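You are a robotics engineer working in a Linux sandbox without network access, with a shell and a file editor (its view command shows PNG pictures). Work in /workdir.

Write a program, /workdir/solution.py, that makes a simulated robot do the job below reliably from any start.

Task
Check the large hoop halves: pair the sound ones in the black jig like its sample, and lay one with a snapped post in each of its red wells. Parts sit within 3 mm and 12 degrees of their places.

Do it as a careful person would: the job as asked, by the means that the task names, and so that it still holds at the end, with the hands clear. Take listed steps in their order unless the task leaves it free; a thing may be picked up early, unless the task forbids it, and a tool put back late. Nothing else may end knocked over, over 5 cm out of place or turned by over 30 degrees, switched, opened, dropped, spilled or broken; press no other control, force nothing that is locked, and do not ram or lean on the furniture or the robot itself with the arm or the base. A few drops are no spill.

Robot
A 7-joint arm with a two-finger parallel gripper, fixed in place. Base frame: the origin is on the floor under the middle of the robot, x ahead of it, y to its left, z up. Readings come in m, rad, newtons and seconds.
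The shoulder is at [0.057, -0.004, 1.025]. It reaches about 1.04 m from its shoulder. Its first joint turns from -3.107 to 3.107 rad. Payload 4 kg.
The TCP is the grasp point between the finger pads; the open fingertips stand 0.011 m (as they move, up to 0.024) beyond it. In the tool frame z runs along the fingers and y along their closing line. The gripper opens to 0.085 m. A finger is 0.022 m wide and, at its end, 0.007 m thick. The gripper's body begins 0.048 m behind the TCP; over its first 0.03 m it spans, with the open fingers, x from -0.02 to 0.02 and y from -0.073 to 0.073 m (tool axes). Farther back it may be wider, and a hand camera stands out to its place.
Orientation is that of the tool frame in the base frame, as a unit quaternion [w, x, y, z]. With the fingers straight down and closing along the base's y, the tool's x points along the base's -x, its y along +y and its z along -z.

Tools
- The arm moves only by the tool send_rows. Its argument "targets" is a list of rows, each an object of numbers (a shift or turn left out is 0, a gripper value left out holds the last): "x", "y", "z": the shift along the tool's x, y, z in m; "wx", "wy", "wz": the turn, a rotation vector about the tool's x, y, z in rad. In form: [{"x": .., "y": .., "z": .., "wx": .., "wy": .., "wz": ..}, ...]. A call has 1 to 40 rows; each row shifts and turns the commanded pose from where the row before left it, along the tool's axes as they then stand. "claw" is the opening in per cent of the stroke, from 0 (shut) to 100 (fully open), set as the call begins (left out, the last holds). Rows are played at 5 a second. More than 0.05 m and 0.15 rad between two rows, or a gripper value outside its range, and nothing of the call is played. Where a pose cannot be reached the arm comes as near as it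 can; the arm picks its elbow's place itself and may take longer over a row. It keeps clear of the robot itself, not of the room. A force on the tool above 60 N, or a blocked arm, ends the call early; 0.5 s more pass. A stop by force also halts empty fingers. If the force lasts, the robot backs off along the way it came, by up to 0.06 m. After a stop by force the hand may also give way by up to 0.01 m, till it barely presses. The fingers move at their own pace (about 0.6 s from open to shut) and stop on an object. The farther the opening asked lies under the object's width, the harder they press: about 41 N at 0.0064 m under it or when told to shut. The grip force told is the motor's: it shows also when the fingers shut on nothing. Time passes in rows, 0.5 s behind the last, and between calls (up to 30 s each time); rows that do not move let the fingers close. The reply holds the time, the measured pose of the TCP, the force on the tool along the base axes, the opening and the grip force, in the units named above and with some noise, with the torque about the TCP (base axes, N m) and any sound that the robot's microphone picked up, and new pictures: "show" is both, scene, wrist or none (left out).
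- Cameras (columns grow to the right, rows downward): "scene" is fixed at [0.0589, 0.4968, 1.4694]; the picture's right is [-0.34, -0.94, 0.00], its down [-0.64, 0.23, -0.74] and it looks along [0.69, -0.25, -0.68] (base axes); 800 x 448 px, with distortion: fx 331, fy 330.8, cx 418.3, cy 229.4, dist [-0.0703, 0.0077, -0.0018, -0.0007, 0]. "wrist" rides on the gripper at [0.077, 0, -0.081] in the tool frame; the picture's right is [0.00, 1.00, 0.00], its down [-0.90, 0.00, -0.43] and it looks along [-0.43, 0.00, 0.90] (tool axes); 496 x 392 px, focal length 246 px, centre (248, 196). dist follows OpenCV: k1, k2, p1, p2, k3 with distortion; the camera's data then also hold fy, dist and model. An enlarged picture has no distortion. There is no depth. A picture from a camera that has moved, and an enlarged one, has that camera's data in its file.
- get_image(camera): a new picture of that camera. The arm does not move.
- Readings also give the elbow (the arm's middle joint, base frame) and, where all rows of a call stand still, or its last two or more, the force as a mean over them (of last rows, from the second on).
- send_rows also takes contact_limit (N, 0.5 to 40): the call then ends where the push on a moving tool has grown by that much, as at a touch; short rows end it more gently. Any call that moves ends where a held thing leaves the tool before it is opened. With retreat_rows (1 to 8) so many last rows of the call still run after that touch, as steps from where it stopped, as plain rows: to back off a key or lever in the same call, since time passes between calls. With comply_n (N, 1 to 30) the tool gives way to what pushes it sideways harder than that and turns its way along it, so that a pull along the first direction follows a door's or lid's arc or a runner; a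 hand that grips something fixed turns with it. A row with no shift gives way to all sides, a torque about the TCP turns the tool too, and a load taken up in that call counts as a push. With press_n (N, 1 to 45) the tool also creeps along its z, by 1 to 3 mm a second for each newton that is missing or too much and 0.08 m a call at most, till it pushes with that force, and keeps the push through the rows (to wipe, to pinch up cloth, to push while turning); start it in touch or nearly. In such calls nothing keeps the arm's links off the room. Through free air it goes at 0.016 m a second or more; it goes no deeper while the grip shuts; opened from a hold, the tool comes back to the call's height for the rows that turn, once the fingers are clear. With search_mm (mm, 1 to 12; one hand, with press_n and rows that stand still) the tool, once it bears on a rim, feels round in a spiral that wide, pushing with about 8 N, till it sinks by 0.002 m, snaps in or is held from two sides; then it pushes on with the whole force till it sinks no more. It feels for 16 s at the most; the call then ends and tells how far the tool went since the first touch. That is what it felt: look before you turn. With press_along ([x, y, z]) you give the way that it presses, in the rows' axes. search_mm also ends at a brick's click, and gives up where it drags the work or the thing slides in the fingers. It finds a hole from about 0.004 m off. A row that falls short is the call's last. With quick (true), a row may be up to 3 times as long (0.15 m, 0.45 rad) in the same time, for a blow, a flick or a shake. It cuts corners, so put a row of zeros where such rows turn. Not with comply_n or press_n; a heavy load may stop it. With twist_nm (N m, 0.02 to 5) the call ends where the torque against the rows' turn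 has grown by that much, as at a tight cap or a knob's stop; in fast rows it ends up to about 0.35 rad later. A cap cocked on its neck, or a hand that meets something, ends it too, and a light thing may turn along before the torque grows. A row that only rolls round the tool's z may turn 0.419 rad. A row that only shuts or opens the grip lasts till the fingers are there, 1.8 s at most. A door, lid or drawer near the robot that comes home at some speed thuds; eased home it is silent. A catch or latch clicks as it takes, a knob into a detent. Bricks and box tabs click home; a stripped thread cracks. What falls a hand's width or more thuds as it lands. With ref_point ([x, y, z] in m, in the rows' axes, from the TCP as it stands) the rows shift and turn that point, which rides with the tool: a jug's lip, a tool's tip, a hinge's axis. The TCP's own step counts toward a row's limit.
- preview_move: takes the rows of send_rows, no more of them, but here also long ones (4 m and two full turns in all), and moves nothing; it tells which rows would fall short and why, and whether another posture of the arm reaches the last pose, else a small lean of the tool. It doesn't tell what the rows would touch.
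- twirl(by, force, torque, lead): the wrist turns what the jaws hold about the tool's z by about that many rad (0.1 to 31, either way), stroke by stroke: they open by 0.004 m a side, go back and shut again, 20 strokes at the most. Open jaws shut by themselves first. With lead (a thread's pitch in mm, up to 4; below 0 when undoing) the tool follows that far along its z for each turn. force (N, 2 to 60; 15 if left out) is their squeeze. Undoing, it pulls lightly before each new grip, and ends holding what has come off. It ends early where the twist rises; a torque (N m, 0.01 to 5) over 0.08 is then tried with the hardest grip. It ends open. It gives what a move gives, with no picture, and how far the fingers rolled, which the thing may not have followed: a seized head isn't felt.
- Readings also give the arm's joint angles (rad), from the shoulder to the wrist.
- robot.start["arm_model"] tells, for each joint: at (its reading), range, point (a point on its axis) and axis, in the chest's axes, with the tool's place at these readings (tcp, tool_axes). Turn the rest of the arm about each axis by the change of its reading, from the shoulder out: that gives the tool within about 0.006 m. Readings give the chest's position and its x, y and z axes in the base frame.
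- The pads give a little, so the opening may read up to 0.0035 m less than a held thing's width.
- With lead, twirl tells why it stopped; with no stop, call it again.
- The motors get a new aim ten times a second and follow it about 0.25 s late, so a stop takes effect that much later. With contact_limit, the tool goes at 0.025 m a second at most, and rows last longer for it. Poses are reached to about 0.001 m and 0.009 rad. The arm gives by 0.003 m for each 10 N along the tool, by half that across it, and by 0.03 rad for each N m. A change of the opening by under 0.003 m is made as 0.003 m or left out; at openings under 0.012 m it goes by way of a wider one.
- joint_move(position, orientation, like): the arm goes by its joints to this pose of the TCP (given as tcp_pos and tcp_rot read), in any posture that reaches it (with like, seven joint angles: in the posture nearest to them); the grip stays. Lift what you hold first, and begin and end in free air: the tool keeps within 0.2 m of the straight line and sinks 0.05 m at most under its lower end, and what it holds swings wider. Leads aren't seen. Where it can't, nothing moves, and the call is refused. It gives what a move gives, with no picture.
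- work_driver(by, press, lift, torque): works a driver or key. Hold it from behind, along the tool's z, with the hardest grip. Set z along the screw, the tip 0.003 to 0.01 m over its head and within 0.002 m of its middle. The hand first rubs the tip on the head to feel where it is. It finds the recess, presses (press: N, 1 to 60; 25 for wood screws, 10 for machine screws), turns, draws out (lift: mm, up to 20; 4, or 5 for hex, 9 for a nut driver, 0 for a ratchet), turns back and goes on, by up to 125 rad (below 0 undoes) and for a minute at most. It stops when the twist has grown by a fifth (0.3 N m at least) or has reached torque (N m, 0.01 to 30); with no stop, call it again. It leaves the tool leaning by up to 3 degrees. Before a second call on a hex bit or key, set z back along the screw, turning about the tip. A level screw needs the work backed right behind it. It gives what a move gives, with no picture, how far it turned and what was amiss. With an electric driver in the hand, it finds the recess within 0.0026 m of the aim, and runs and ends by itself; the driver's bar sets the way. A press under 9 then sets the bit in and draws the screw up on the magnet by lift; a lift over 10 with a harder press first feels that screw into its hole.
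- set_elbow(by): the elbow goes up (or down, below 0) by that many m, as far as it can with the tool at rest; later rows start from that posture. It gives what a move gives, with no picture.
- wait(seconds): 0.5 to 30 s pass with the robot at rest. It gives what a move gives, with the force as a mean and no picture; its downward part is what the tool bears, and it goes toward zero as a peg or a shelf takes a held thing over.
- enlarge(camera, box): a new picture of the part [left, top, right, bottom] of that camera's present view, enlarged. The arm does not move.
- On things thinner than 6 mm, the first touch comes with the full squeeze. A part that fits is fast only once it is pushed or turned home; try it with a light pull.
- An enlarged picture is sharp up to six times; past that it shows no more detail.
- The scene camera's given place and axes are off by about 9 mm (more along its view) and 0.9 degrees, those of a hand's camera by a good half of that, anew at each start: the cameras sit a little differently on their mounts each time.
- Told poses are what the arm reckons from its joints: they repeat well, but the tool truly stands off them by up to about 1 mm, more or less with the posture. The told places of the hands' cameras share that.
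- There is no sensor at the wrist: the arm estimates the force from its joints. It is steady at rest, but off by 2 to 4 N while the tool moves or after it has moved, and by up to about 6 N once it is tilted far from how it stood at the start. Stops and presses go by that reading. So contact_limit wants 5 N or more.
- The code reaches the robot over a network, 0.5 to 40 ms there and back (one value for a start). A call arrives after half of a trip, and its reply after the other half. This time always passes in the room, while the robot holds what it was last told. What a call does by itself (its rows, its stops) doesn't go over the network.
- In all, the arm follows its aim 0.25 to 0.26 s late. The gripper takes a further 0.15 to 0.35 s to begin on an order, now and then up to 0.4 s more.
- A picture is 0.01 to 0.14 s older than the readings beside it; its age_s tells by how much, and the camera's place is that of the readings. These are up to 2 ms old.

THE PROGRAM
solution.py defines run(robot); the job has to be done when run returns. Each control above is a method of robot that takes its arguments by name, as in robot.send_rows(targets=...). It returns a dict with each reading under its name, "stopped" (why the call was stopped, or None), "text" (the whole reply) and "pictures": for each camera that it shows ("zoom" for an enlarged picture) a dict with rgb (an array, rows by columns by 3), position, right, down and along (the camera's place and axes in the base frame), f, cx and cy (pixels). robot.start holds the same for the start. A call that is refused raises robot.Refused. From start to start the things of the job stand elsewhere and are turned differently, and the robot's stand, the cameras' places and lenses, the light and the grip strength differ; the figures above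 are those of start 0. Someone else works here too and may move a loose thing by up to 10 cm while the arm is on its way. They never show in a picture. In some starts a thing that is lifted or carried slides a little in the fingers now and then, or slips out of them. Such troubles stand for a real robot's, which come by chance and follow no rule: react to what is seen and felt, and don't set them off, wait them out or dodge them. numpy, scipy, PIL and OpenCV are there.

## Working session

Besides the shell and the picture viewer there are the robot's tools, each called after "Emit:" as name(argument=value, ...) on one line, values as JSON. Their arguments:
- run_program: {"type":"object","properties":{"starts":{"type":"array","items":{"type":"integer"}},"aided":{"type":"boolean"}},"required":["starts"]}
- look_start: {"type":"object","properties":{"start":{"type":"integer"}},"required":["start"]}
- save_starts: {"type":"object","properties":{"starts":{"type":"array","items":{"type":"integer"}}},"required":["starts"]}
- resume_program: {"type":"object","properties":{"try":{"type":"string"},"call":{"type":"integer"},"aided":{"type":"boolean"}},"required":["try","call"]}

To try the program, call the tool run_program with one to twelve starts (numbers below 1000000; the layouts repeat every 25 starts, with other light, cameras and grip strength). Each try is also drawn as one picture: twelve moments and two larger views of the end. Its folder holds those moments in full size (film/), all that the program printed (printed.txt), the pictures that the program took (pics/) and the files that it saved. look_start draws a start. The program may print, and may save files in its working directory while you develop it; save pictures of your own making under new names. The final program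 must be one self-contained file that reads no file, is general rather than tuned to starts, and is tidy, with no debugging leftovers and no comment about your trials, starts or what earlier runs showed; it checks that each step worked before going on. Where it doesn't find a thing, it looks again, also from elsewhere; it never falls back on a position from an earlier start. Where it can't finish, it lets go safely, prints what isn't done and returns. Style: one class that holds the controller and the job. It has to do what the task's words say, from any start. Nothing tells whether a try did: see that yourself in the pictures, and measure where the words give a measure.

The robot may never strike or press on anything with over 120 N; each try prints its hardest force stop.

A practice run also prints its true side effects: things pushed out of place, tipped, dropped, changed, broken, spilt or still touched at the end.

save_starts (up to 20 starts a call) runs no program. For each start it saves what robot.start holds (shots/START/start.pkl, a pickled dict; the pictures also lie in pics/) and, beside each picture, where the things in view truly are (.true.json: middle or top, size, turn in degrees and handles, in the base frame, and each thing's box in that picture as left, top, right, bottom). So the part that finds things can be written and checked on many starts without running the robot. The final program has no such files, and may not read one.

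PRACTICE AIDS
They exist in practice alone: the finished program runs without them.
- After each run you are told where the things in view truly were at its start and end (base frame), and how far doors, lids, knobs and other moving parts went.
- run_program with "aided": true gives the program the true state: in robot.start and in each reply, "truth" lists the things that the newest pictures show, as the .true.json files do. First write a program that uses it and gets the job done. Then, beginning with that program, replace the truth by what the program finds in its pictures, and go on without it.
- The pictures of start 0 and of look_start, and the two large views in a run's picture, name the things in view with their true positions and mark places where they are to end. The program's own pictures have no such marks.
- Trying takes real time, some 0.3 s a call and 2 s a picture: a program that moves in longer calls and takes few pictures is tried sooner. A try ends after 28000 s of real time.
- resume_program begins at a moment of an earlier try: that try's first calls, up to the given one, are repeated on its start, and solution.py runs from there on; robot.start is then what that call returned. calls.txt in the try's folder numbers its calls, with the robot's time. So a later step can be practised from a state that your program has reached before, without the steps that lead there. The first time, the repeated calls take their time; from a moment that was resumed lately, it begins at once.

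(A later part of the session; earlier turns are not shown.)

```bash
cd /workdir && ls && ls src runs && cat src/a_vision.py
```

```text
an.py
cal0.py
dbg.py
explore_base.py
geo.py
geo2.py
mont.py
pics
runs
shots
solution.py
src
start0
t1.py
t2.py
t3.py
runs:
002_start1
003_start1
004_start1
005_start1
006_start1
007_start1

src:
a_vision.py
x_base.py
x_exp1.py
x_exp2.py
"""Sort the large hoop halves: sound pairs into the jig's nests, broken ones into its wells.

Lengths are in metres and angles in radians.  The jig's frame has its origin on the table
under the plate's middle, x towards the wells and y towards the labels.  A half's frame is
that of the nest it would sit in: origin under the hoop's centre, knuckle at -y, post at +y.
"""
import itertools
from collections import namedtuple

import cv2
import numpy as np
from scipy.ndimage import map_coordinates
from scipy.optimize import least_squares
from scipy.spatial.transform import Rotation

MM = 0.001
UP = np.array([0.0, 0.0, 1.0])

# The jig.
PLATE = np.array([133, 61]) * MM
FLOOR, RIM, WELL_RIM = 6 * MM, 8.5 * MM, 10.5 * MM
NESTS = np.array([(x, y, 0) for y in (19, -29) for x in (-102, -52, -2, 48)]) * MM + FLOOR * UP
STOPS = NESTS + [-0.85 * MM, 13.75 * MM, RIM - FLOOR]
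STOP_AREA = 61 * MM ** 2
WELLS = np.array([(104, 19.5, 0), (104, -29.5, 0)]) * MM + FLOOR * UP

# The halves.  Angles along the hoop count from the knuckle.
RING, HEIGHT, KNUCKLE = 14 * MM, 7.5 * MM, 2.58 * MM
SIDE = {"post": -1, "broken": -1, "catch": 1}
WALL_FROM = np.radians(13.4)
WALL_TO = {-1: np.radians(145.5), 1: np.radians(152.4)}
WALL_TOP = {-1: HEIGHT, 1: 6.9 * MM}
KNUCKLE_TOP = {-1: 3.45 * MM, 1: HEIGHT}
POST_TO, POST_TOP = np.radians(202), 4.0 * MM

View = namedtuple("View", "rgb pos rot f centre")
Frame = namedtuple("Frame", "pos rot")
Half = namedtuple("Half", "kind pos rot score")


# ---------------------------------------------------------------- geometry

def wrap(angle):
    return (angle + np.pi) % (2 * np.pi) - np.pi


def about_z(angle):
    c, s = np.cos(angle), np.sin(angle)
    return np.array([[c, -s, 0], [s, c, 0], [0, 0, 1]])


def turn(vector):
    return cv2.Rodrigues(np.asarray(vector, float))[0]


def bearing(vector):
    return np.arctan2(vector[1], vector[0])


def yaw_of(thing):
    return bearing(thing.rot[:, 1]) - np.pi / 2


def lean_of(thing):
    return np.arccos(np.clip(thing.rot[2, 2], -1, 1))


def to_world(frame, points):
    return frame.pos + np.asarray(points) @ frame.rot.T


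def to_local(frame, points):
    return (np.asarray(points) - frame.pos) @ frame.rot


def flat_distance(a, b):
    return np.linalg.norm((np.asarray(a) - b)[..., :2], axis=-1)


def radial(side, angles):
    """Unit vectors from the hoop's centre to these angles along a half."""
    return np.stack([side * np.sin(angles), -np.cos(angles), np.zeros_like(angles)], -1)


def wall(side, share):
    """Outward directions and half thickness of the wall at these shares of its length."""
    out = radial(side, WALL_FROM + (WALL_TO[side] - WALL_FROM) * share)
    return out, (1.53 + 0.66 * np.sin(np.pi * share))[:, None] * MM


def knuckle_rim(side, angles):
    out = np.stack([side * np.cos(angles), np.sin(angles), np.zeros_like(angles)], -1)
    return out * KNUCKLE + [0, -RING, KNUCKLE_TOP[side]], out


def outline(side):
    """Points on the edges of a half's upper faces, and their outward normals."""
    out, thick = wall(side, np.linspace(0.03, 0.97, 22))
    points, normals = [out * (RING + thick), out * (RING - thick)], [out, -out]
    across = RING + np.linspace(-0.8, 0.8, 6)[:, None] * MM
    points.append(across * radial(side, WALL_TO[side]))
    normals.append(np.tile(radial(side, WALL_TO[side] + np.pi / 2), (6, 1)))
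    rim, rim_out = knuckle_rim(side, np.radians(np.linspace(65, 295, 14)))
    return np.vstack([np.vstack(points) + WALL_TOP[side] * UP, rim]), np.vstack(normals + [rim_out])


def middle(half):
    return to_world(half, [SIDE[half.kind] * 7.5 * MM, -2 * MM, HEIGHT / 2])


# ---------------------------------------------------------------- pictures

def make_view(picture, mount):
    """A picture with its camera's place corrected by the mount's shift and turn."""
    rot = np.array([picture["right"], picture["down"], picture["along"]]).T
    return View(np.asarray(picture["rgb"]), picture["position"] + rot @ mount[:3],
                rot @ turn(mount[3:]), picture["f"],
                np.array([picture["cx"], picture["cy"]]) - 0.5)


def project(view, points):
    local = to_local(view, points)
    return local[..., :2] / np.maximum(local[..., 2:], MM) * view.f + view.centre


def unproject(view, pixels, height):
    flat = (np.asarray(pixels, float) - view.centre) / view.f
    rays = np.concatenate([flat, np.ones_like(flat[..., :1])], -1) @ view.rot.T
    return view.pos + rays * (height - view.pos[2]) / np.minimum(rays[..., 2:], -0.01)


def sample(view, image, points):
    """Values of a one-channel image at points in the room; nan outside the picture."""
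    pixels = project(view, points)
    return map_coordinates(image, [pixels[..., 1], pixels[..., 0]], order=1, cval=np.nan)


def pixel_size(view, point):
    return to_local(view, point)[2] / view.f


def whiteness(view):
    """Low on the table, the jig, the stops and the wells; high on a half's upper face."""
    return cv2.GaussianBlur(view.rgb.astype(np.float32), (0, 0), 0.6).min(2)


def yellow_spots(view):
    """Centres and pixel areas of the yellow patches that lie wholly in the picture."""
    red, green, blue = view.rgb.astype(np.float32).transpose(2, 0, 1)
    yellow = (np.minimum(red, green) - blue > 0.22 * red + 8) & (red > 0.9 * green)
    count, labels, boxes, _ = cv2.connectedComponentsWithStats(yellow.astype(np.uint8))
    spots = []
    for label in range(1, count):
        left, top, width, height, area = boxes[label]
        if area < 4 or min(left, top, red.shape[1] - left - width, red.shape[0] - top - height) < 3:
            continue
        window = np.s_[top - 1:top + height + 1, left - 1:left + width + 1]
        patch = labels[window] == label
        level = red[window] / np.percentile(red[window][patch], 80)
        weight = np.clip((level - 0.62) / 0.16, 0, 1) * cv2.dilate(patch.astype(np.uint8), None)
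        moments = cv2.moments(weight)
        spots.append([left - 1 + moments["m10"] / moments["m00"],
                      top - 1 + moments["m01"] / moments["m00"], moments["m00"]])
    spots = np.reshape(spots, (-1, 3))
    return spots[:, :2], spots[:, 2]


def find_jig(view):
    """The jig's frame, from the grid of yellow stops with the red wells at its end."""
    pixels, _ = yellow_spots(view)
    rays = unproject(view, pixels, view.pos[2] - 1) - view.pos
    seen, model = rays[:, 0] + 1j * rays[:, 1], STOPS[:, 0] + 1j * STOPS[:, 1]
    rgb = view.rgb.astype(np.float32)
    redness = rgb[..., 0] / (rgb[..., 1] + 10)
    best, best_count = None, 4
    for a in range(len(seen)):
        for b, m in itertools.product(np.argsort(abs(seen - seen[a]))[1:5], (0, 1, 2, 4, 5, 6)):
            scale = (model[m + 1] - model[m]) / (seen[b] - seen[a])
            misses = abs((seen - seen[a]) * scale + model[m] - model[:, None])
            hit = misses.min(1) < 6 * MM
            if hit.sum() <= best_count or not 0.1 < abs(scale) < 0.9:
                continue
            scale, shift = np.polyfit(seen[misses.argmin(1)[hit]], model[hit], 1)
            origin = -shift / scale * abs(scale)
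            jig = Frame(view.pos + [origin.real, origin.imag, -abs(scale) - RIM],
                        about_z(-np.angle(scale)))
            corners = WELLS[:, None] + np.array([(-1, -1, 0), (1, 1, 0), (1, -1, 0)]) * 16 * MM
            if np.sum(sample(view, redness, to_world(jig, corners)) > 1.25) >= 3:
                best, best_count = jig, hit.sum()
    return best


def match_stops(view, jig, reach):
    """Indices and pixels of the stops that show whole, within reach of their places."""
    pixels, areas = yellow_spots(view)
    places = unproject(view, pixels, jig.pos[2] + RIM)
    depths = to_local(view, places)[:, 2]
    sizes = areas * depths ** 3 / view.f ** 2 / (view.pos[2] - jig.pos[2] - RIM) / STOP_AREA
    misses = flat_distance(places[:, None], to_world(jig, STOPS))
    good = (misses.min(1) < reach) & (abs(np.log(sizes)) < 0.15 + 30 * reach)
    return misses.argmin(1)[good], pixels[good]


def fit_mount(pictures, mount, jig):
    """The camera mount and jig frame that fit the stops in all pictures, and the misses."""
    def unpack(x):
        return x[:6], Frame(x[6:9], about_z(x[9]))

    def misses(x):
        mount, jig = unpack(x)
        parts = []
        for picture, (stops, pixels) in zip(pictures, matches):
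            places = unproject(make_view(picture, mount), pixels, jig.pos[2] + RIM)
            parts.append((places - to_world(jig, STOPS[stops]))[:, :2].ravel())
        return np.concatenate(parts)

    spread = np.array([0.005, 0.005, 0.012, 0.008, 0.008, 0.008])
    x = np.r_[mount, jig.pos, yaw_of(jig)]
    for reach in (20 * MM, 4 * MM, 1.2 * MM):
        mount, jig = unpack(x)
        matches = [match_stops(make_view(picture, mount), jig, reach) for picture in pictures]
        x = least_squares(lambda x: np.r_[misses(x) / (0.3 * MM), x[:6] / spread], x,
                          loss="soft_l1", x_scale=MM).x
    return *unpack(x), misses(x)


def ground_grid(centre, half_size, step):
    line = np.arange(-round(half_size / step), round(half_size / step) + 1) * step
    x, y = np.meshgrid(line, line)
    return centre + np.stack([x, y, np.zeros_like(x)], -1)


def guess_halves(view, white, near, reach):
    """For either hand of half, the flat pose round this point that looks most like it."""
    step, radius = 0.5 * MM, 19 * MM
    top = near + HEIGHT / 2 * UP
    patch = sample(view, white, ground_grid(top, radius + reach, step))
    if np.isnan(patch).mean() > 0.8:
        return []
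    patch = np.nan_to_num(patch, nan=np.nanmedian(patch)).astype(np.float32)
    slope = (top - view.pos) / (view.pos[2] - top[2])
    size = 2 * round(radius / step) + 1
    guesses = []
    for kind in ("broken", "catch"):
        side = SIDE[kind]
        out, thick = wall(side, np.linspace(0, 1, 16))
        shapes = [np.vstack([out * (RING + thick), (out * (RING - thick))[::-1]]) + HEIGHT * UP,
                  knuckle_rim(side, np.linspace(0, 2 * np.pi, 12))[0]]
        offset = middle(Half(kind, np.zeros(3), np.eye(3), 0))
        options = []
        for yaw in np.radians(np.arange(0, 360, 5)):
            rot, mask = about_z(yaw), np.zeros((size, size), np.uint8)
            for shape in shapes:
                flat = (shape - offset) @ rot.T + np.outer(shape[:, 2] - HEIGHT, slope)
                corners = np.round((flat[:, :2] + radius) / step * 16).astype(np.int32)
                cv2.fillPoly(mask, [corners], 1, shift=4)
            halo = cv2.dilate(mask, None, iterations=3) - mask
            pattern = (mask / mask.sum() - halo / halo.sum()).astype(np.float32)
            _, score, _, at = cv2.minMaxLoc(cv2.matchTemplate(patch, pattern, cv2.TM_CCORR))
            shift = np.r_[np.array(at) * step - reach, 0]
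            options.append(Half(kind, near + shift - rot @ offset, rot, score))
        guesses.append(max(options, key=lambda half: half.score))
    return guesses


def bright_edges(view, white, points, normals, span):
    """Where, along each normal, a bright face ends; and whether there is such an edge."""
    steps = np.linspace(-span, span, 31)
    lines = sample(view, white, points[:, None] + normals[:, None] * steps[:, None])
    inside = np.isfinite(lines).all(1)
    lines = np.nan_to_num(lines)
    darkest = 15 + lines[:, 15:].argmin(1)
    low = lines[np.arange(len(lines)), darkest][:, None]
    lines = np.where(np.arange(31) > darkest[:, None], low, lines) - low
    contrast = lines.max(1)
    bright = np.clip(4 * lines / (contrast[:, None] + 1e-6) - 1.5, 0, 1)
    reach = np.maximum.accumulate(bright[:, ::-1], 1).sum(1) - 15.5
    found = inside & (contrast > max(20, 0.45 * np.percentile(contrast, 75)))
    return points + normals * (reach * span / 15)[:, None], found


def fit_half(view, white, guess, loose=False):
    """Fit a half's outline to the picture; if loose, its height and lean may change too.

    The score is the share of the outline that lies on an edge.
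    """
    points, normals = outline(SIDE[guess.kind])
    pixel = pixel_size(view, guess.pos)
    noise = 0.06 * MM + 0.3 * pixel
    pivot = middle(guess)
    spread = np.r_[5 * MM, 5 * MM, 1.5 * MM if loose else 1e-6, [0.1 if loose else 1e-5] * 2,
                   0.5, 0.3 * pixel]

    def moved(x):
        rot = turn(x[3:6])
        return guess._replace(pos=pivot + x[:3] + rot @ (guess.pos - pivot), rot=rot @ guess.rot)

    def misses(x):
        half = moved(x)
        eye = to_local(half, view.pos)
        rays = to_local(half, edges) - eye
        on_face = eye + rays * ((points[:, 2] - eye[2]) / rays[:, 2])[:, None]
        return (((on_face - points) * normals).sum(1) - x[6])[found] / noise

    x = np.zeros(7)
    for span in (2.0 * MM, 1.3 * MM, 0.7 * MM, 0.5 * MM):
        half = moved(x)
        edges, found = bright_edges(view, white, to_world(half, points), normals @ half.rot.T,
                                    span + 1.5 * pixel)
        x = spread * least_squares(lambda y: np.r_[misses(y * spread), np.repeat(y / 3, 9)],
                                   x / spread, loss="cauchy", max_nfev=15).x
    return moved(x)._replace(score=np.sum(abs(misses(x)) < 2) / len(points))


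def post_shows(view, white, half):
    """The share of the post's outer stretch along which a thin bright wire is seen."""
    out = radial(-1, np.linspace(np.radians(166), POST_TO - 0.07, 12))
    radii = RING + np.linspace(-2.4, 2.4, 25) * MM
    lines = sample(view, white, to_world(half, out[:, None] * radii[:, None] + POST_TOP * UP))
    ground = np.maximum(lines[:, :9].min(1), lines[:, -9:].min(1))
    face = sample(view, white, to_world(half, wall(-1, np.linspace(0.1, 0.9, 9))[0] * RING + HEIGHT * UP))
    return np.mean(lines[:, 8:17].max(1) - ground > 0.25 * (np.median(face) - np.median(ground)))


def read_half(view, near, reach, loose=False):
    """The half whose middle lies within reach of this point, with its kind, or None."""
    white = whiteness(view)
    fits = [fit_half(view, white, guess, loose) for guess in guess_halves(view, white, near, reach)]
    half = max(fits, key=lambda half: half.score, default=None)
    if half is None or half.score < 0.6:
        return None
    if half.kind == "broken" and post_shows(view, white, half) > 0.4:
        return half._replace(kind="post")
    return half
```

```bash
cd /workdir && cat src/x_base.py && cat src/x_exp2.py | tail -n 120 && cat runs/007_start1/printed.txt
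```

```text
import pickle
TIP = 24 * MM
FLIP = np.diag([1.0, -1.0, -1.0])
def hand_rot(heading, tilt=0.0, roll=0.0):
    return about_z(heading) @ FLIP @ turn([0, tilt, 0]) @ turn([roll, 0, 0])
def hand_angles(rot):
    heading, tilt, roll = Rotation.from_matrix(rot @ FLIP).as_euler("ZYX")
    return np.array([heading, -tilt, roll])
class J:
    def __init__(s, robot):
        s.robot=robot; s.reply=robot.start; s.aim=s.hand(); s.mount=np.zeros(6); s.log=[]
        s.shoulder=np.array([.06,0,1.025])
    def hand(s):
        rot=Rotation.from_quat(s.reply['tcp_rot'],scalar_first=True).as_matrix()
        return Frame(s.reply['tcp_pos']+TIP*rot[:,2],rot)
    def angles(s,f):
        a=hand_angles(f.rot); az=bearing(f.pos-s.shoulder); a[0]=az+wrap(a[0]-az); return a
    def move(s,*goals,step=.045,rest=1,gain=.4,**kw):
        rows=[]
        for g in goals:
            p0,a0,a1=s.aim.pos,s.angles(s.aim),s.angles(g)
            n=int(max(np.linalg.norm(g.pos-p0)/step,np.abs(a1-a0).sum()/.14))+1
            for k in np.arange(1,n+1)/n:
                f=Frame(p0+k*(g.pos-p0),hand_rot(*(a0+k*(a1-a0))))
                d=to_local(s.aim,to_world(f,-TIP*UP))+TIP*UP
                rows.append(dict(zip(('x','y','z','wx','wy','wz'),map(float,np.r_[d,Rotation.from_matrix(s.aim.rot.T@f.rot).as_rotvec()]))))
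                s.aim=f
        rows+=[{'x':0}]*rest
        while len(rows)>40:
            s.robot.send_rows(targets=rows[:38],**({'claw':kw['claw']} if 'claw' in kw else {})); rows=rows[38:]
        s.reply=r=s.robot.send_rows(targets=rows,**kw)
        h=s.hand()
        if r['stopped'] or 'out of reach' in r['text']: gain=1; print('STOP',r['text'])
        s.aim=Frame(s.aim.pos+gain*(h.pos-s.aim.pos),turn(gain*Rotation.from_matrix(h.rot@s.aim.rot.T).as_rotvec())@s.aim.rot)
        return r
    def st(s,tag):
        r=s.reply;print(tag,r['t'],(s.hand().pos*1000).round(1),hand_angles(s.hand().rot).round(3),r['wrist_force'],r['gripper_width'],r['finger_force'],r['joint angles'],[l for l in r['text'].split('\n') if 'sound' in l or 'heard' in l])
    def zoom(s,P,size=.05,tag=''):
        w=s.robot.start['pictures']['wrist']
        R0=Rotation.from_quat(s.robot.start['tcp_rot'],scalar_first=True).as_matrix();h0=Frame(s.robot.start['tcp_pos']+TIP*R0[:,2],R0)
        v=make_view(w,s.mount);h=s.hand()
        v=v._replace(pos=to_world(h,to_local(h0,v.pos)),rot=h.rot@R0.T@v.rot)
        u=project(v,P);hh=max(33,size/2/pixel_size(v,P));hw=hh*496/392
        r=s.robot.enlarge(camera='wrist',box=[int(u[0]-hw),int(u[1]-hh),int(u[0]+hw),int(u[1]+hh)])
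        s.truth=r.get('truth');s.log.append((tag,r['pictures']['zoom'],P,s.mount))
        return make_view(r['pictures']['zoom'],s.mount)
    def tr(s,P):
        return min(s.truth,key=lambda t:flat_distance(t['centre'],P)+('half' not in t['name']))
    def settle(s,goal,tol=.35*MM):
        s.move(goal)
        for i in range(10):
            e=s.hand().pos-goal.pos
            print('   err',(e*1000).round(2),((s.aim.pos-goal.pos)*1000).round(2))
            if np.linalg.norm(e[:2])<tol and abs(e[2])<.6*MM: break
            g=goal._replace(pos=goal.pos-.3*e)
            s.move(g._replace(pos=g.pos+2*MM*UP),g,gain=.2)
def run(robot):
    np.set_printoptions(suppress=True,linewidth=200,precision=4)
    s=J(robot)
    s.move(Frame(np.array([.62,0,1.0]),hand_rot(0,.44)),show='wrist',claw=0)
    pics=[s.reply['pictures']['wrist']]
    jig=find_jig(make_view(pics[0],s.mount));az=yaw_of(jig)+np.pi/2
    for z,hd,t in((.12,0,.44),(.07,-1.6,0),(.08,0,-.1),(.07,1.6,0),(.07,1.6,.6)):
        s.move(Frame(to_world(jig,[-.02,-.02,z]),hand_rot(az+hd,t)),show='wrist',claw=100,rest=2)
        pics.append(s.reply['pictures']['wrist'])
        s.mount,jig,r=fit_mount(pics,s.mount,jig);print(s.mount,jig.pos,yaw_of(jig),len(r),r.std())
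    table=jig.pos[2]

import pickle
TIP = 24 * MM
FLIP = np.diag([1.0, -1.0, -1.0])
def hand_rot(heading, tilt=0.0, roll=0.0):
    return about_z(heading) @ FLIP @ turn([0, tilt, 0]) @ turn([roll, 0, 0])
def hand_angles(rot):
    heading, tilt, roll = Rotation.from_matrix(rot @ FLIP).as_euler("ZYX")
    return np.array([heading, -tilt, roll])
class J:
    def __init__(s, robot):
        s.robot=robot; s.reply=robot.start; s.aim=s.hand(); s.mount=np.zeros(6); s.log=[]
        s.shoulder=np.array([.06,0,1.025])
    def hand(s):
        rot=Rotation.from_quat(s.reply['tcp_rot'],scalar_first=True).as_matrix()
        return Frame(s.reply['tcp_pos']+TIP*rot[:,2],rot)
    def angles(s,f):
        a=hand_angles(f.rot); az=bearing(f.pos-s.shoulder); a[0]=az+wrap(a[0]-az); return a
    def move(s,*goals,step=.045,rest=1,gain=.4,**kw):
        rows=[]
        for g in goals:
            p0,a0,a1=s.aim.pos,s.angles(s.aim),s.angles(g)
            n=int(max(np.linalg.norm(g.pos-p0)/step,np.abs(a1-a0).sum()/.14))+1
            for k in np.arange(1,n+1)/n:
                f=Frame(p0+k*(g.pos-p0),hand_rot(*(a0+k*(a1-a0))))
                d=to_local(s.aim,to_world(f,-TIP*UP))+TIP*UP
                rows.append(dict(zip(('x','y','z','wx','wy','wz'),map(float,np.r_[d,Rotation.from_matrix(s.aim.rot.T@f.rot).as_rotvec()]))))
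                s.aim=f
        rows+=[{'x':0}]*rest
        while len(rows)>40:
            s.robot.send_rows(targets=rows[:38],**({'claw':kw['claw']} if 'claw' in kw else {})); rows=rows[38:]
        s.reply=r=s.robot.send_rows(targets=rows,**kw)
        h=s.hand()
        if r['stopped'] or 'out of reach' in r['text']: gain=1; print('STOP',r['text'])
        s.aim=Frame(s.aim.pos+gain*(h.pos-s.aim.pos),turn(gain*Rotation.from_matrix(h.rot@s.aim.rot.T).as_rotvec())@s.aim.rot)
        return r
    def st(s,tag):
        r=s.reply;print(tag,r['t'],(s.hand().pos*1000).round(1),hand_angles(s.hand().rot).round(3),r['wrist_force'],r['gripper_width'],r['finger_force'],r['joint angles'],[l for l in r['text'].split('\n') if 'sound' in l or 'heard' in l])
    def zoom(s,P,size=.05,tag=''):
        w=s.robot.start['pictures']['wrist']
        R0=Rotation.from_quat(s.robot.start['tcp_rot'],scalar_first=True).as_matrix();h0=Frame(s.robot.start['tcp_pos']+TIP*R0[:,2],R0)
        v=make_view(w,s.mount);h=s.hand()
        v=v._replace(pos=to_world(h,to_local(h0,v.pos)),rot=h.rot@R0.T@v.rot)
        u=project(v,P);hh=max(33,size/2/pixel_size(v,P));hw=hh*496/392
        r=s.robot.enlarge(camera='wrist',box=[int(u[0]-hw),int(u[1]-hh),int(u[0]+hw),int(u[1]+hh)])
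        s.truth=r.get('truth');s.log.append((tag,r['pictures']['zoom'],P,s.mount))
        return make_view(r['pictures']['zoom'],s.mount)
    def tr(s,P):
        return min(s.truth,key=lambda t:flat_distance(t['centre'],P)+('half' not in t['name']))
    def settle(s,goal,tol=.35*MM):
        s.move(goal)
        for i in range(10):
            e=s.hand().pos-goal.pos
            print('   err',(e*1000).round(2),((s.aim.pos-goal.pos)*1000).round(2))
            if np.linalg.norm(e[:2])<tol and abs(e[2])<.6*MM: break
            g=goal._replace(pos=goal.pos-.3*e)
            s.move(g._replace(pos=g.pos+2*MM*UP),g,gain=.2)
def run(robot):
    np.set_printoptions(suppress=True,linewidth=200,precision=4)
    s=J(robot)
    s.move(Frame(np.array([.62,0,1.0]),hand_rot(0,.44)),show='wrist',claw=0)
    pics=[s.reply['pictures']['wrist']]
    jig=find_jig(make_view(pics[0],s.mount));az=yaw_of(jig)+np.pi/2
    for z,hd,t in((.12,0,.44),(.07,-1.6,0),(.08,0,-.1),(.07,1.6,0),(.07,1.6,.6)):
        s.move(Frame(to_world(jig,[-.02,-.02,z]),hand_rot(az+hd,t)),show='wrist',claw=100,rest=2)
        pics.append(s.reply['pictures']['wrist'])
        s.mount,jig,r=fit_mount(pics,s.mount,jig);print(s.mount,jig.pos,yaw_of(jig),len(r),r.std())
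    table=jig.pos[2]

    def look(tag,held):
        hand=s.hand();e=held._replace(pos=to_world(hand,held.pos),rot=hand.rot@held.rot)
        v=s.zoom(middle(e),.05,tag);f=fit_half(v,whiteness(v),e)
        t=s.tr(middle(e))
        print(tag,'flat',((middle(f)-middle(e))@hand.rot*1000).round(2),np.degrees(wrap(yaw_of(f)-yaw_of(e))).round(1),f.score,t['centre'],t['yaw'],t['tilt'])
        return f._replace(pos=to_local(hand,f.pos),rot=hand.rot.T@f.rot),f
    def grab(P,c,hd,tilt,op,cl,flip=0):
        P=np.r_[P,table+HEIGHT/2]
        s.move(Frame(P+.03*UP,hand_rot(s.angles(s.aim)[0])),claw=50)
        h=read_half(s.zoom(P,.06,'find'),P,.012)
        G=Frame(np.array(c)*MM,hand_rot(np.radians(hd)+flip*np.pi,tilt))
        g=Frame(to_world(h,G.pos),h.rot@G.rot)
        if tilt: g=g._replace(pos=g.pos+11*MM*g.rot[:,0])
        s.move(g._replace(pos=g.pos+.02*UP),g._replace(pos=g.pos+.009*UP),claw=op/.853)
        t=s.tr(P);print('\nPART',h.kind,c,hd,tilt,t['centre'],t['yaw'],(g.pos*1000).round(1))
        s.move(g);s.st('down')
        s.move(claw=cl/.853,rest=3,gain=0);s.st('shut');hand=s.hand();held=h._replace(pos=to_local(hand,h.pos),rot=hand.rot.T@h.rot)
        s.move(g._replace(pos=g.pos+.022*UP));s.st('lift');held,_=look('lift',held)
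        return g,held,op
    def back(g,held,op):
        s.move(g);s.move(claw=op/.853,rest=3,gain=0);s.move(g._replace(pos=g.pos+.022*UP))
    # post half by its wall's ends
    for P,z,fl in (([.532,.167],4.6,0),([.532,.167],3.6,1),([.532,.167],.6,0)): back(*grab(P,(-6.0,-1.2,z),180+14,0,37,23,fl))
    # across the wall
    for P,z,dy in (([.532,.167],3.2,0),([.532,.167],4.2,-1.8)): back(*grab(P,(-10.5,dy-.3,z),100.5,0,18,4))
    # tilted
    for t in (.25,.55): back(*grab([.568,.001],(12.5,-1.5,1),-97,t,19,0))
    back(*grab([.568,.001],(12,4.5,2),-70,.55,19,0))
    back(*grab([.543,-.087],(3.3,-1.4,1),-14,.55,38,25))
    back(*grab([.529,.236],(-6,-1.2,1),194,.55,38,23))
    # play in the groove
    g,held,op=grab([.532,.167],(-6.0,-1.2,4.2),194,0,37,23)
    N=Frame(to_world(jig,NESTS[5]+np.array([.4,.5,0])*MM),jig.rot)
    def over(z):
        R=hand_rot(hand_angles(N.rot@held.rot.T)[0]);return Frame(N.pos-R@held.pos+z*UP,R)
    s.move(over(.016),over(.005),rest=2);held,_=look('over',held)
    s.settle(over(.0036));s.move(over(.0008),step=.002);base=s.aim
    for d in ((-1,0),(1,0),(0,-1),(0,1)):
        for k in (0,1,2,3):
            s.move(base._replace(pos=base.pos+jig.rot@np.r_[d,0]*k*MM),gain=0,rest=2)
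            print(d,k,((to_local(jig,to_world(s.hand(),held.pos))-NESTS[5])*1000).round(2),s.reply['wrist_force'])
        _,f=look('probe',held);print(((to_local(jig,f.pos)-NESTS[5])*1000).round(2),s.truth[0]['centre'])
    s.move(base);s.move(claw=42,rest=3,gain=0);s.move(s.aim._replace(pos=s.aim.pos+.018*UP),rest=2)
    pickle.dump(s.log,open('log.pkl','wb'))
[ 0.     -0.      0.0001  0.0003  0.0018  0.0002] [0.6688 0.0027 0.7799] -1.565967346558389 22 3.765604294241347e-05
[ 0.0066 -0.0019  0.0025  0.0011  0.0019 -0.0005] [ 0.6709 -0.0039  0.7776] -1.5651628653016647 36 4.2149887746163e-05
[ 0.0033 -0.0058  0.0203  0.0006 -0.0001  0.0029] [0.6745 0.     0.76  ] -1.5690593210566544 50 5.6761662639448955e-05
[ 0.0029 -0.006   0.0205  0.0007  0.001   0.0036] [0.6747 0.0001 0.7598] -1.5695940290029633 64 0.00011756316628810732
[ 0.0029 -0.0056  0.0201  0.0019  0.0007  0.0015] [0.6747 0.0002 0.7602] -1.5673970424137995 78 0.00012508021039336908

PART post (-6.0, -1.2, 4.6) 194 0 [0.532, 0.167, 0.764] -130.0 [531.4 167.8 764.8]
down 25.3 [531.3 167.9 764.7] [ 1.127 -0.002  0.004] [-0.7, -2.5, 2.2] 0.0372 0.1 [0.257, 0.766, -0.129, 1.639, 0.129, 0.749, 0.681] []
STOP t: 27.1
tcp_pos: [0.5322, 0.1684, 0.7917]
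tcp_rot: [-0.001, 0.845, 0.534, 0.0]
wrist_force: [-1.0, 1.2, 0.5]
mean force: [-0.75, -1.46, 3.72]
ft_torque: [-0.17, -0.05, 0.04]
gripper_width: 0.0224
finger_force: 0.1
joint angles: [0.257, 0.761, -0.131, 1.639, 0.129, 0.75, 0.682]
elbow: [0.3409, 0.0678, 1.3301]
joints allow a turn about the tool's z of: [4.712, -3.142]
chest position: [-0.0, -0.0002, 1.0247]
chest axes: [[1.0, 0.0, 0.0], [0.0, 1.0, 0.0], [0.0, 0.0, 1.0]]
stopped in row 2: the held thing left the tool; the commanded pose is now the measured one
shut 27.1 [532.2 168.4 767.7] [1.127 0.001 0.002] [-1.0, 1.2, 0.5] 0.0224 0.1 [0.257, 0.761, -0.131, 1.639, 0.129, 0.75, 0.682] []
lift 28.0 [531.7 167.3 786.8] [1.127 0.001 0.002] [-0.8, -0.4, 1.6] 0.0224 0.1 [0.251, 0.726, -0.138, 1.628, 0.124, 0.794, 0.686] []
lift flat [-0.21 -0.42  0.  ] 1.4 0.046875 [0.529, 0.169, 0.764] -130.0 0

PART post (-6.0, -1.2, 3.6) 194 0 [0.529, 0.169, 0.764] -130.0 [529.  169.5 763.8]
down 39.3 [529.5 169.7 764.2] [-2.017  0.     0.004] [-1.0, -1.3, 1.7] 0.0369 0.1 [0.756, 0.838, 0.677, 1.672, -0.654, 0.867, -1.82] []
shut 41.3 [529.4 169.8 764.4] [-2.017  0.     0.004] [0.7, -0.5, 2.9] 0.0283 22.6 [0.757, 0.838, 0.677, 1.674, -0.654, 0.866, -1.82] []
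lift 42.2 [528.8 169.6 785.6] [-2.017  0.     0.004] [-0.9, -1.0, -0.9] 0.0283 23.0 [0.77, 0.803, 0.7, 1.662, -0.625, 0.909, -1.841] []
lift flat [-0.04  0.29 -0.  ] 0.3 0.6875 [0.529, 0.169, 0.785] -130.0 0

PART post (-6.0, -1.2, 0.6) 194 0 [0.529, 0.169, 0.764] -130.0 [528.6 169.7 760.8]
down 53.5 [528.7 170.  760. ] [1.129 0.002 0.003] [-0.9, -1.1, -0.3] 0.0372 0.1 [0.26, 0.77, -0.133, 1.651, 0.133, 0.73, 0.674] []
shut 55.2 [528.9 169.9 760.2] [1.127 0.001 0.002] [-0.7, -0.9, 0.0] 0.0307 36.9 [0.26, 0.77, -0.133, 1.651, 0.133, 0.73, 0.674] []
lift 56.1 [529.  170.5 783.1] [1.127 0.004 0.002] [-3.0, -0.6, 0.9] 0.0307 37.1 [0.257, 0.73, -0.14, 1.637, 0.127, 0.782, 0.677] []
lift flat [-0.34  1.07 -0.  ] 1.1 0.703125 [0.53, 0.169, 0.787] -129.0 0

PART post (-10.5, -0.3, 3.2) 100.5 0 [0.529, 0.168, 0.764] -129.0 [532.7 171.5 763.4]
down 64.6 [532.5 171.8 763.4] [-0.491 -0.     0.   ] [-1.0, -0.6, 2.6] 0.0185 0.1 [0.517, 0.771, 0.274, 1.646, -0.276, 0.764, -0.606] []
shut 70.5 [532.5 171.8 763.4] [-0.491 -0.     0.   ] [-1.0, -0.7, 2.6] 0.0104 16.5 [0.517, 0.771, 0.274, 1.646, -0.276, 0.764, -0.606] []
lift 71.4 [532.6 171.4 785.5] [-0.489 -0.     0.   ] [-1.5, -0.2, -0.5] 0.0104 16.8 [0.524, 0.733, 0.284, 1.632, -0.262, 0.813, -0.616] []
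lift flat [-0.51  0.75 -0.  ] 5.1 0.546875 [0.529, 0.167, 0.786] -123.0 0

PART post (-10.5, -2.1, 4.2) 100.5 0 [0.529, 0.167, 0.764] -124.0 [530.1 172.1 764.4]
down 78.4 [530.1 172.1 764. ] [-0.397 -0.     0.   ] [-0.6, 0.4, 2.0] 0.0185 0.1 [0.501, 0.764, 0.246, 1.653, -0.248, 0.756, -0.536] []
shut 84.3 [530.  172.1 764. ] [-0.397 -0.     0.   ] [-0.7, 0.5, 2.3] 0.0109 19.6 [0.501, 0.764, 0.246, 1.653, -0.248, 0.756, -0.536] []
lift 85.2 [530.3 172.  786.7] [-0.397 -0.     0.   ] [-0.2, -0.1, -0.1] 0.0109 19.3 [0.508, 0.726, 0.257, 1.639, -0.236, 0.808, -0.546] []
lift flat [-0.39  0.38 -0.  ] -1.4 0.59375 [0.529, 0.167, 0.787] -124.0 0

PART catch (12.5, -1.5, 1) -97 0.25 [0.568, 0.001, 0.764] 90.0 [578.7   4.8 763.9]
down 92.8 [578.4   5.  764.1] [-0.117  0.253  0.003] [-0.7, 0.0, 3.0] 0.0187 0.0 [0.127, 0.682, 0.145, 1.892, -0.183, 0.325, 0.023] []
shut 94.3 [578.6   5.1 764.6] [-0.117  0.255  0.003] [-0.6, -0.2, 3.1] 0.0099 37.8 [0.127, 0.682, 0.145, 1.892, -0.183, 0.325, 0.024] []
lift 95.2 [579.    4.7 786. ] [-0.117  0.249  0.001] [-1.1, 0.8, 1.1] 0.0099 38.0 [0.143, 0.641, 0.166, 1.873, -0.171, 0.393, 0.012] []
lift flat [1.29 1.   0.33] -4.1 0.140625 [0.569, 0.001, 0.787] 112.0 40

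PART catch (12.5, -1.5, 1) -97 0.55 [0.568, 0.004, 0.764] 111.0 [575.   11.5 766.9]
down 102.9 [575.1  11.2 766.2] [ 0.245  0.548 -0.004] [0.5, -1.2, 2.9] 0.0187 0.0 [-0.295, 0.702, -0.284, 2.187, 0.012, -0.248, 0.354] []
STOP t: 103.9
tcp_pos: [0.5623, 0.0079, 0.7894]
tcp_rot: [-0.032, 0.955, 0.116, 0.27]
wrist_force: [-0.9, -0.5, 5.3]
mean force: [-0.33, -1.08, 3.69]
ft_torque: [0.05, 0.41, -0.24]
gripper_width: 0.006
finger_force: 35.5
joint angles: [-0.305, 0.695, -0.291, 2.189, 0.017, -0.243, 0.353]
elbow: [0.314, -0.0858, 1.349]
joints allow a turn about the tool's z of: [5.411, -4.712]
chest position: [-0.0001, -0.0002, 1.0247]
chest axes: [[1.0, 0.0, 0.0001], [0.0, 1.0, 0.0], [-0.0001, 0.0, 1.0]]
stops so far: 1, the hardest at 60 N
stopped in row 1: the force on the tool passed its limit at 60 N (the readings are from after the stop); the commanded pose is now the measured one
shut 103.9 [574.5  10.9 769. ] [ 0.242  0.551 -0.002] [-0.9, -0.5, 5.3] 0.006 35.5 [-0.305, 0.695, -0.291, 2.189, 0.017, -0.243, 0.353] []
lift 105.3 [575.4  11.  787.8] [0.243 0.549 0.002] [-0.3, 0.7, 2.3] 0.0052 0.1 [-0.318, 0.644, -0.307, 2.176, 0.017, -0.175, 0.344] []
lift flat [-0.92  2.82 -0.57] 12.8 0.28125 [0.567, 0.001, 0.764] 114.0 0

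PART catch (12, 4.5, 2) -70 0.55 [0.569, 0.001, 0.764] 123.0 [566.2   9.5 767.9]
down 114.7 [567.    9.9 767.6] [0.921 0.556 0.004] [0.1, 0.1, 0.8] 0.0192 0.0 [-0.799, 0.909, -0.74, 1.927, 0.127, 0.272, 1.145] []
shut 116.2 [565.9   9.8 768.2] [0.921 0.556 0.004] [0.3, -1.2, 3.0] 0.0052 35.2 [-0.801, 0.908, -0.74, 1.93, 0.127, 0.272, 1.143] []
lift 117.1 [565.4  10.1 789.8] [ 0.925  0.551 -0.003] [0.3, 1.3, 0.0] 0.0052 35.3 [-0.812, 0.859, -0.764, 1.927, 0.113, 0.316, 1.131] []
lift flat [ 0.79 -0.11  0.48] 5.3 0.40625 [0.569, 0.002, 0.786] 128.0 4

PART catch (3.3, -1.4, 1) -14 0.55 [0.543, -0.087, 0.764] -14.0 [547.2 -90.6 766.9]
down 126.8 [546.8 -90.4 766.5] [-0.487  0.549  0.001] [-0.4, 0.4, 2.0] 0.038 0.0 [0.138, 0.668, 0.229, 2.246, -0.391, -0.274, -0.077] []
shut 128.8 [546.8 -90.4 767.3] [-0.487  0.549  0.001] [0.0, 0.5, 1.5] 0.0312 36.6 [0.14, 0.665, 0.23, 2.246, -0.391, -0.271, -0.075] []
lift 129.9 [547.7 -90.7 788.9] [-0.487  0.549  0.001] [-0.4, -1.5, 0.8] 0.0312 37.0 [0.182, 0.607, 0.288, 2.238, -0.408, -0.195, -0.049] []
lift flat [-0.1   0.7  -0.06] 0.2 0.890625 [0.543, -0.088, 0.786] -14.0 0

PART post (-6, -1.2, 1) 194 0.55 [0.529, 0.236, 0.764] 154.0 [539.1 234.  766.9]
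down 138.9 [539.6 233.5 766.5] [-0.206  0.546 -0.001] [1.2, 0.7, 1.1] 0.0377 0.2 [1.178, 0.829, 0.691, 2.005, -0.48, 0.108, -0.492] []
shut 140.4 [539.5 234.2 767.5] [-0.203  0.552 -0.005] [-0.1, -0.6, 2.5] 0.0289 28.3 [1.192, 0.834, 0.703, 2.004, -0.48, 0.113, -0.496] []
lift 141.3 [539.4 234.1 789. ] [-0.203  0.552 -0.005] [0.3, -1.9, 1.6] 0.0289 28.0 [1.229, 0.798, 0.759, 1.998, -0.463, 0.169, -0.496] []
lift flat [-0.81 -0.   -0.5 ] 2.2 0.765625 [0.529, 0.236, 0.786] 156.0 1

PART post (-6.0, -1.2, 4.2) 194 0 [0.528, 0.167, 0.764] -124.0 [527.9 167.3 764.4]
down 150.4 [527.2 166.9 763.8] [ 1.221 -0.002 -0.003] [0.1, -0.4, 2.6] 0.0372 0.1 [0.417, 0.75, 0.117, 1.667, -0.113, 0.73, 0.976] []
shut 152.1 [528.2 167.  764.1] [ 1.221 -0.002 -0.006] [-0.4, 0.1, 1.4] 0.0283 22.9 [0.417, 0.75, 0.119, 1.667, -0.113, 0.73, 0.976] []
lift 153.0 [529.  167.3 786.7] [ 1.221 -0.002 -0.006] [-1.0, -0.5, -2.1] 0.0283 23.0 [0.419, 0.712, 0.12, 1.649, -0.105, 0.784, 0.967] []
lift flat [-0.32  0.01  0.  ] -0.2 0.65625 [0.529, 0.167, 0.787] -125.0 0
over flat [0.41 0.39 0.  ] -0.3 0.8125 [0.645, 0.058, 0.774] -90.0 1
   err [-0.36  0.24  0.19] [-0.15  0.09  0.08]
   err [-0.41  0.5  -0.31] [ 0.01  0.04 -0.11]
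   err [-0.11 -0.4  -0.21] [ 0.08 -0.2   0.03]
   err [ 0.09 -0.1  -0.11] [0.04 0.08 0.03]
(-1, 0) 0 [0.51 0.6  1.01] [-1.5, -0.4, 0.8]
(-1, 0) 1 [-0.29  0.31  1.21] [-0.8, -0.5, 0.4]
(-1, 0) 2 [-0.75  1.15  1.02] [-0.8, -2.9, 0.3]
(-1, 0) 3 [-1.95  0.66  1.42] [-0.1, -3.7, 0.5]
probe flat [ 0.34 -0.1  -0.  ] 0.2 0.75 [0.645, 0.06, 0.771] -90.0 0
[-2.26  0.5   1.42] [0.675, 0.001, 0.767]
(1, 0) 0 [-0.29  0.52  0.91] [-1.1, 0.6, 0.7]
(1, 0) 1 [-0.24  0.66  0.9 ] [-1.7, 2.5, 1.0]
(1, 0) 2 [1.22 0.49 1.39] [-0.7, 2.8, 1.0]
(1, 0) 3 [1.23 0.41 1.09] [-2.5, 2.9, 2.2]
probe flat [-0.31 -0.08 -0.  ] 0.2 0.765625 [0.645, 0.057, 0.771] -90.0 2
[1.54 0.43 1.09] [0.675, 0.0, 0.767]
(0, -1) 0 [0.61 0.41 1.21] [-1.0, -0.3, 1.0]
(0, -1) 1 [0.31 0.41 1.11] [-1.0, -0.3, 0.9]
(0, -1) 2 [ 0.69 -0.54  1.01] [1.5, -0.1, 1.8]
(0, -1) 3 [ 0.73 -2.84  1.12] [1.9, -1.6, 1.6]
probe flat [-0.09  0.12  0.  ] 0.0 0.765625 [0.642, 0.057, 0.771] -90.0 1
[ 0.78 -2.69  1.12] [0.673, 0.0, 0.767]
(0, 1) 0 [ 0.26 -0.22  0.39] [-4.2, -1.4, 2.0]
(0, 1) 1 [0.39 1.6  0.5 ] [-1.9, -1.8, 0.8]
(0, 1) 2 [0.23 1.66 0.51] [-3.5, -2.1, 1.5]
(0, 1) 3 [-0.21  3.1   0.3 ] [-2.6, -1.9, 0.2]
probe flat [-0.05  0.08 -0.  ] -0.1 0.765625 [0.648, 0.058, 0.771] -90.0 2
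[-0.18  3.19  0.3 ] [0.676, 0.0, 0.767]
```

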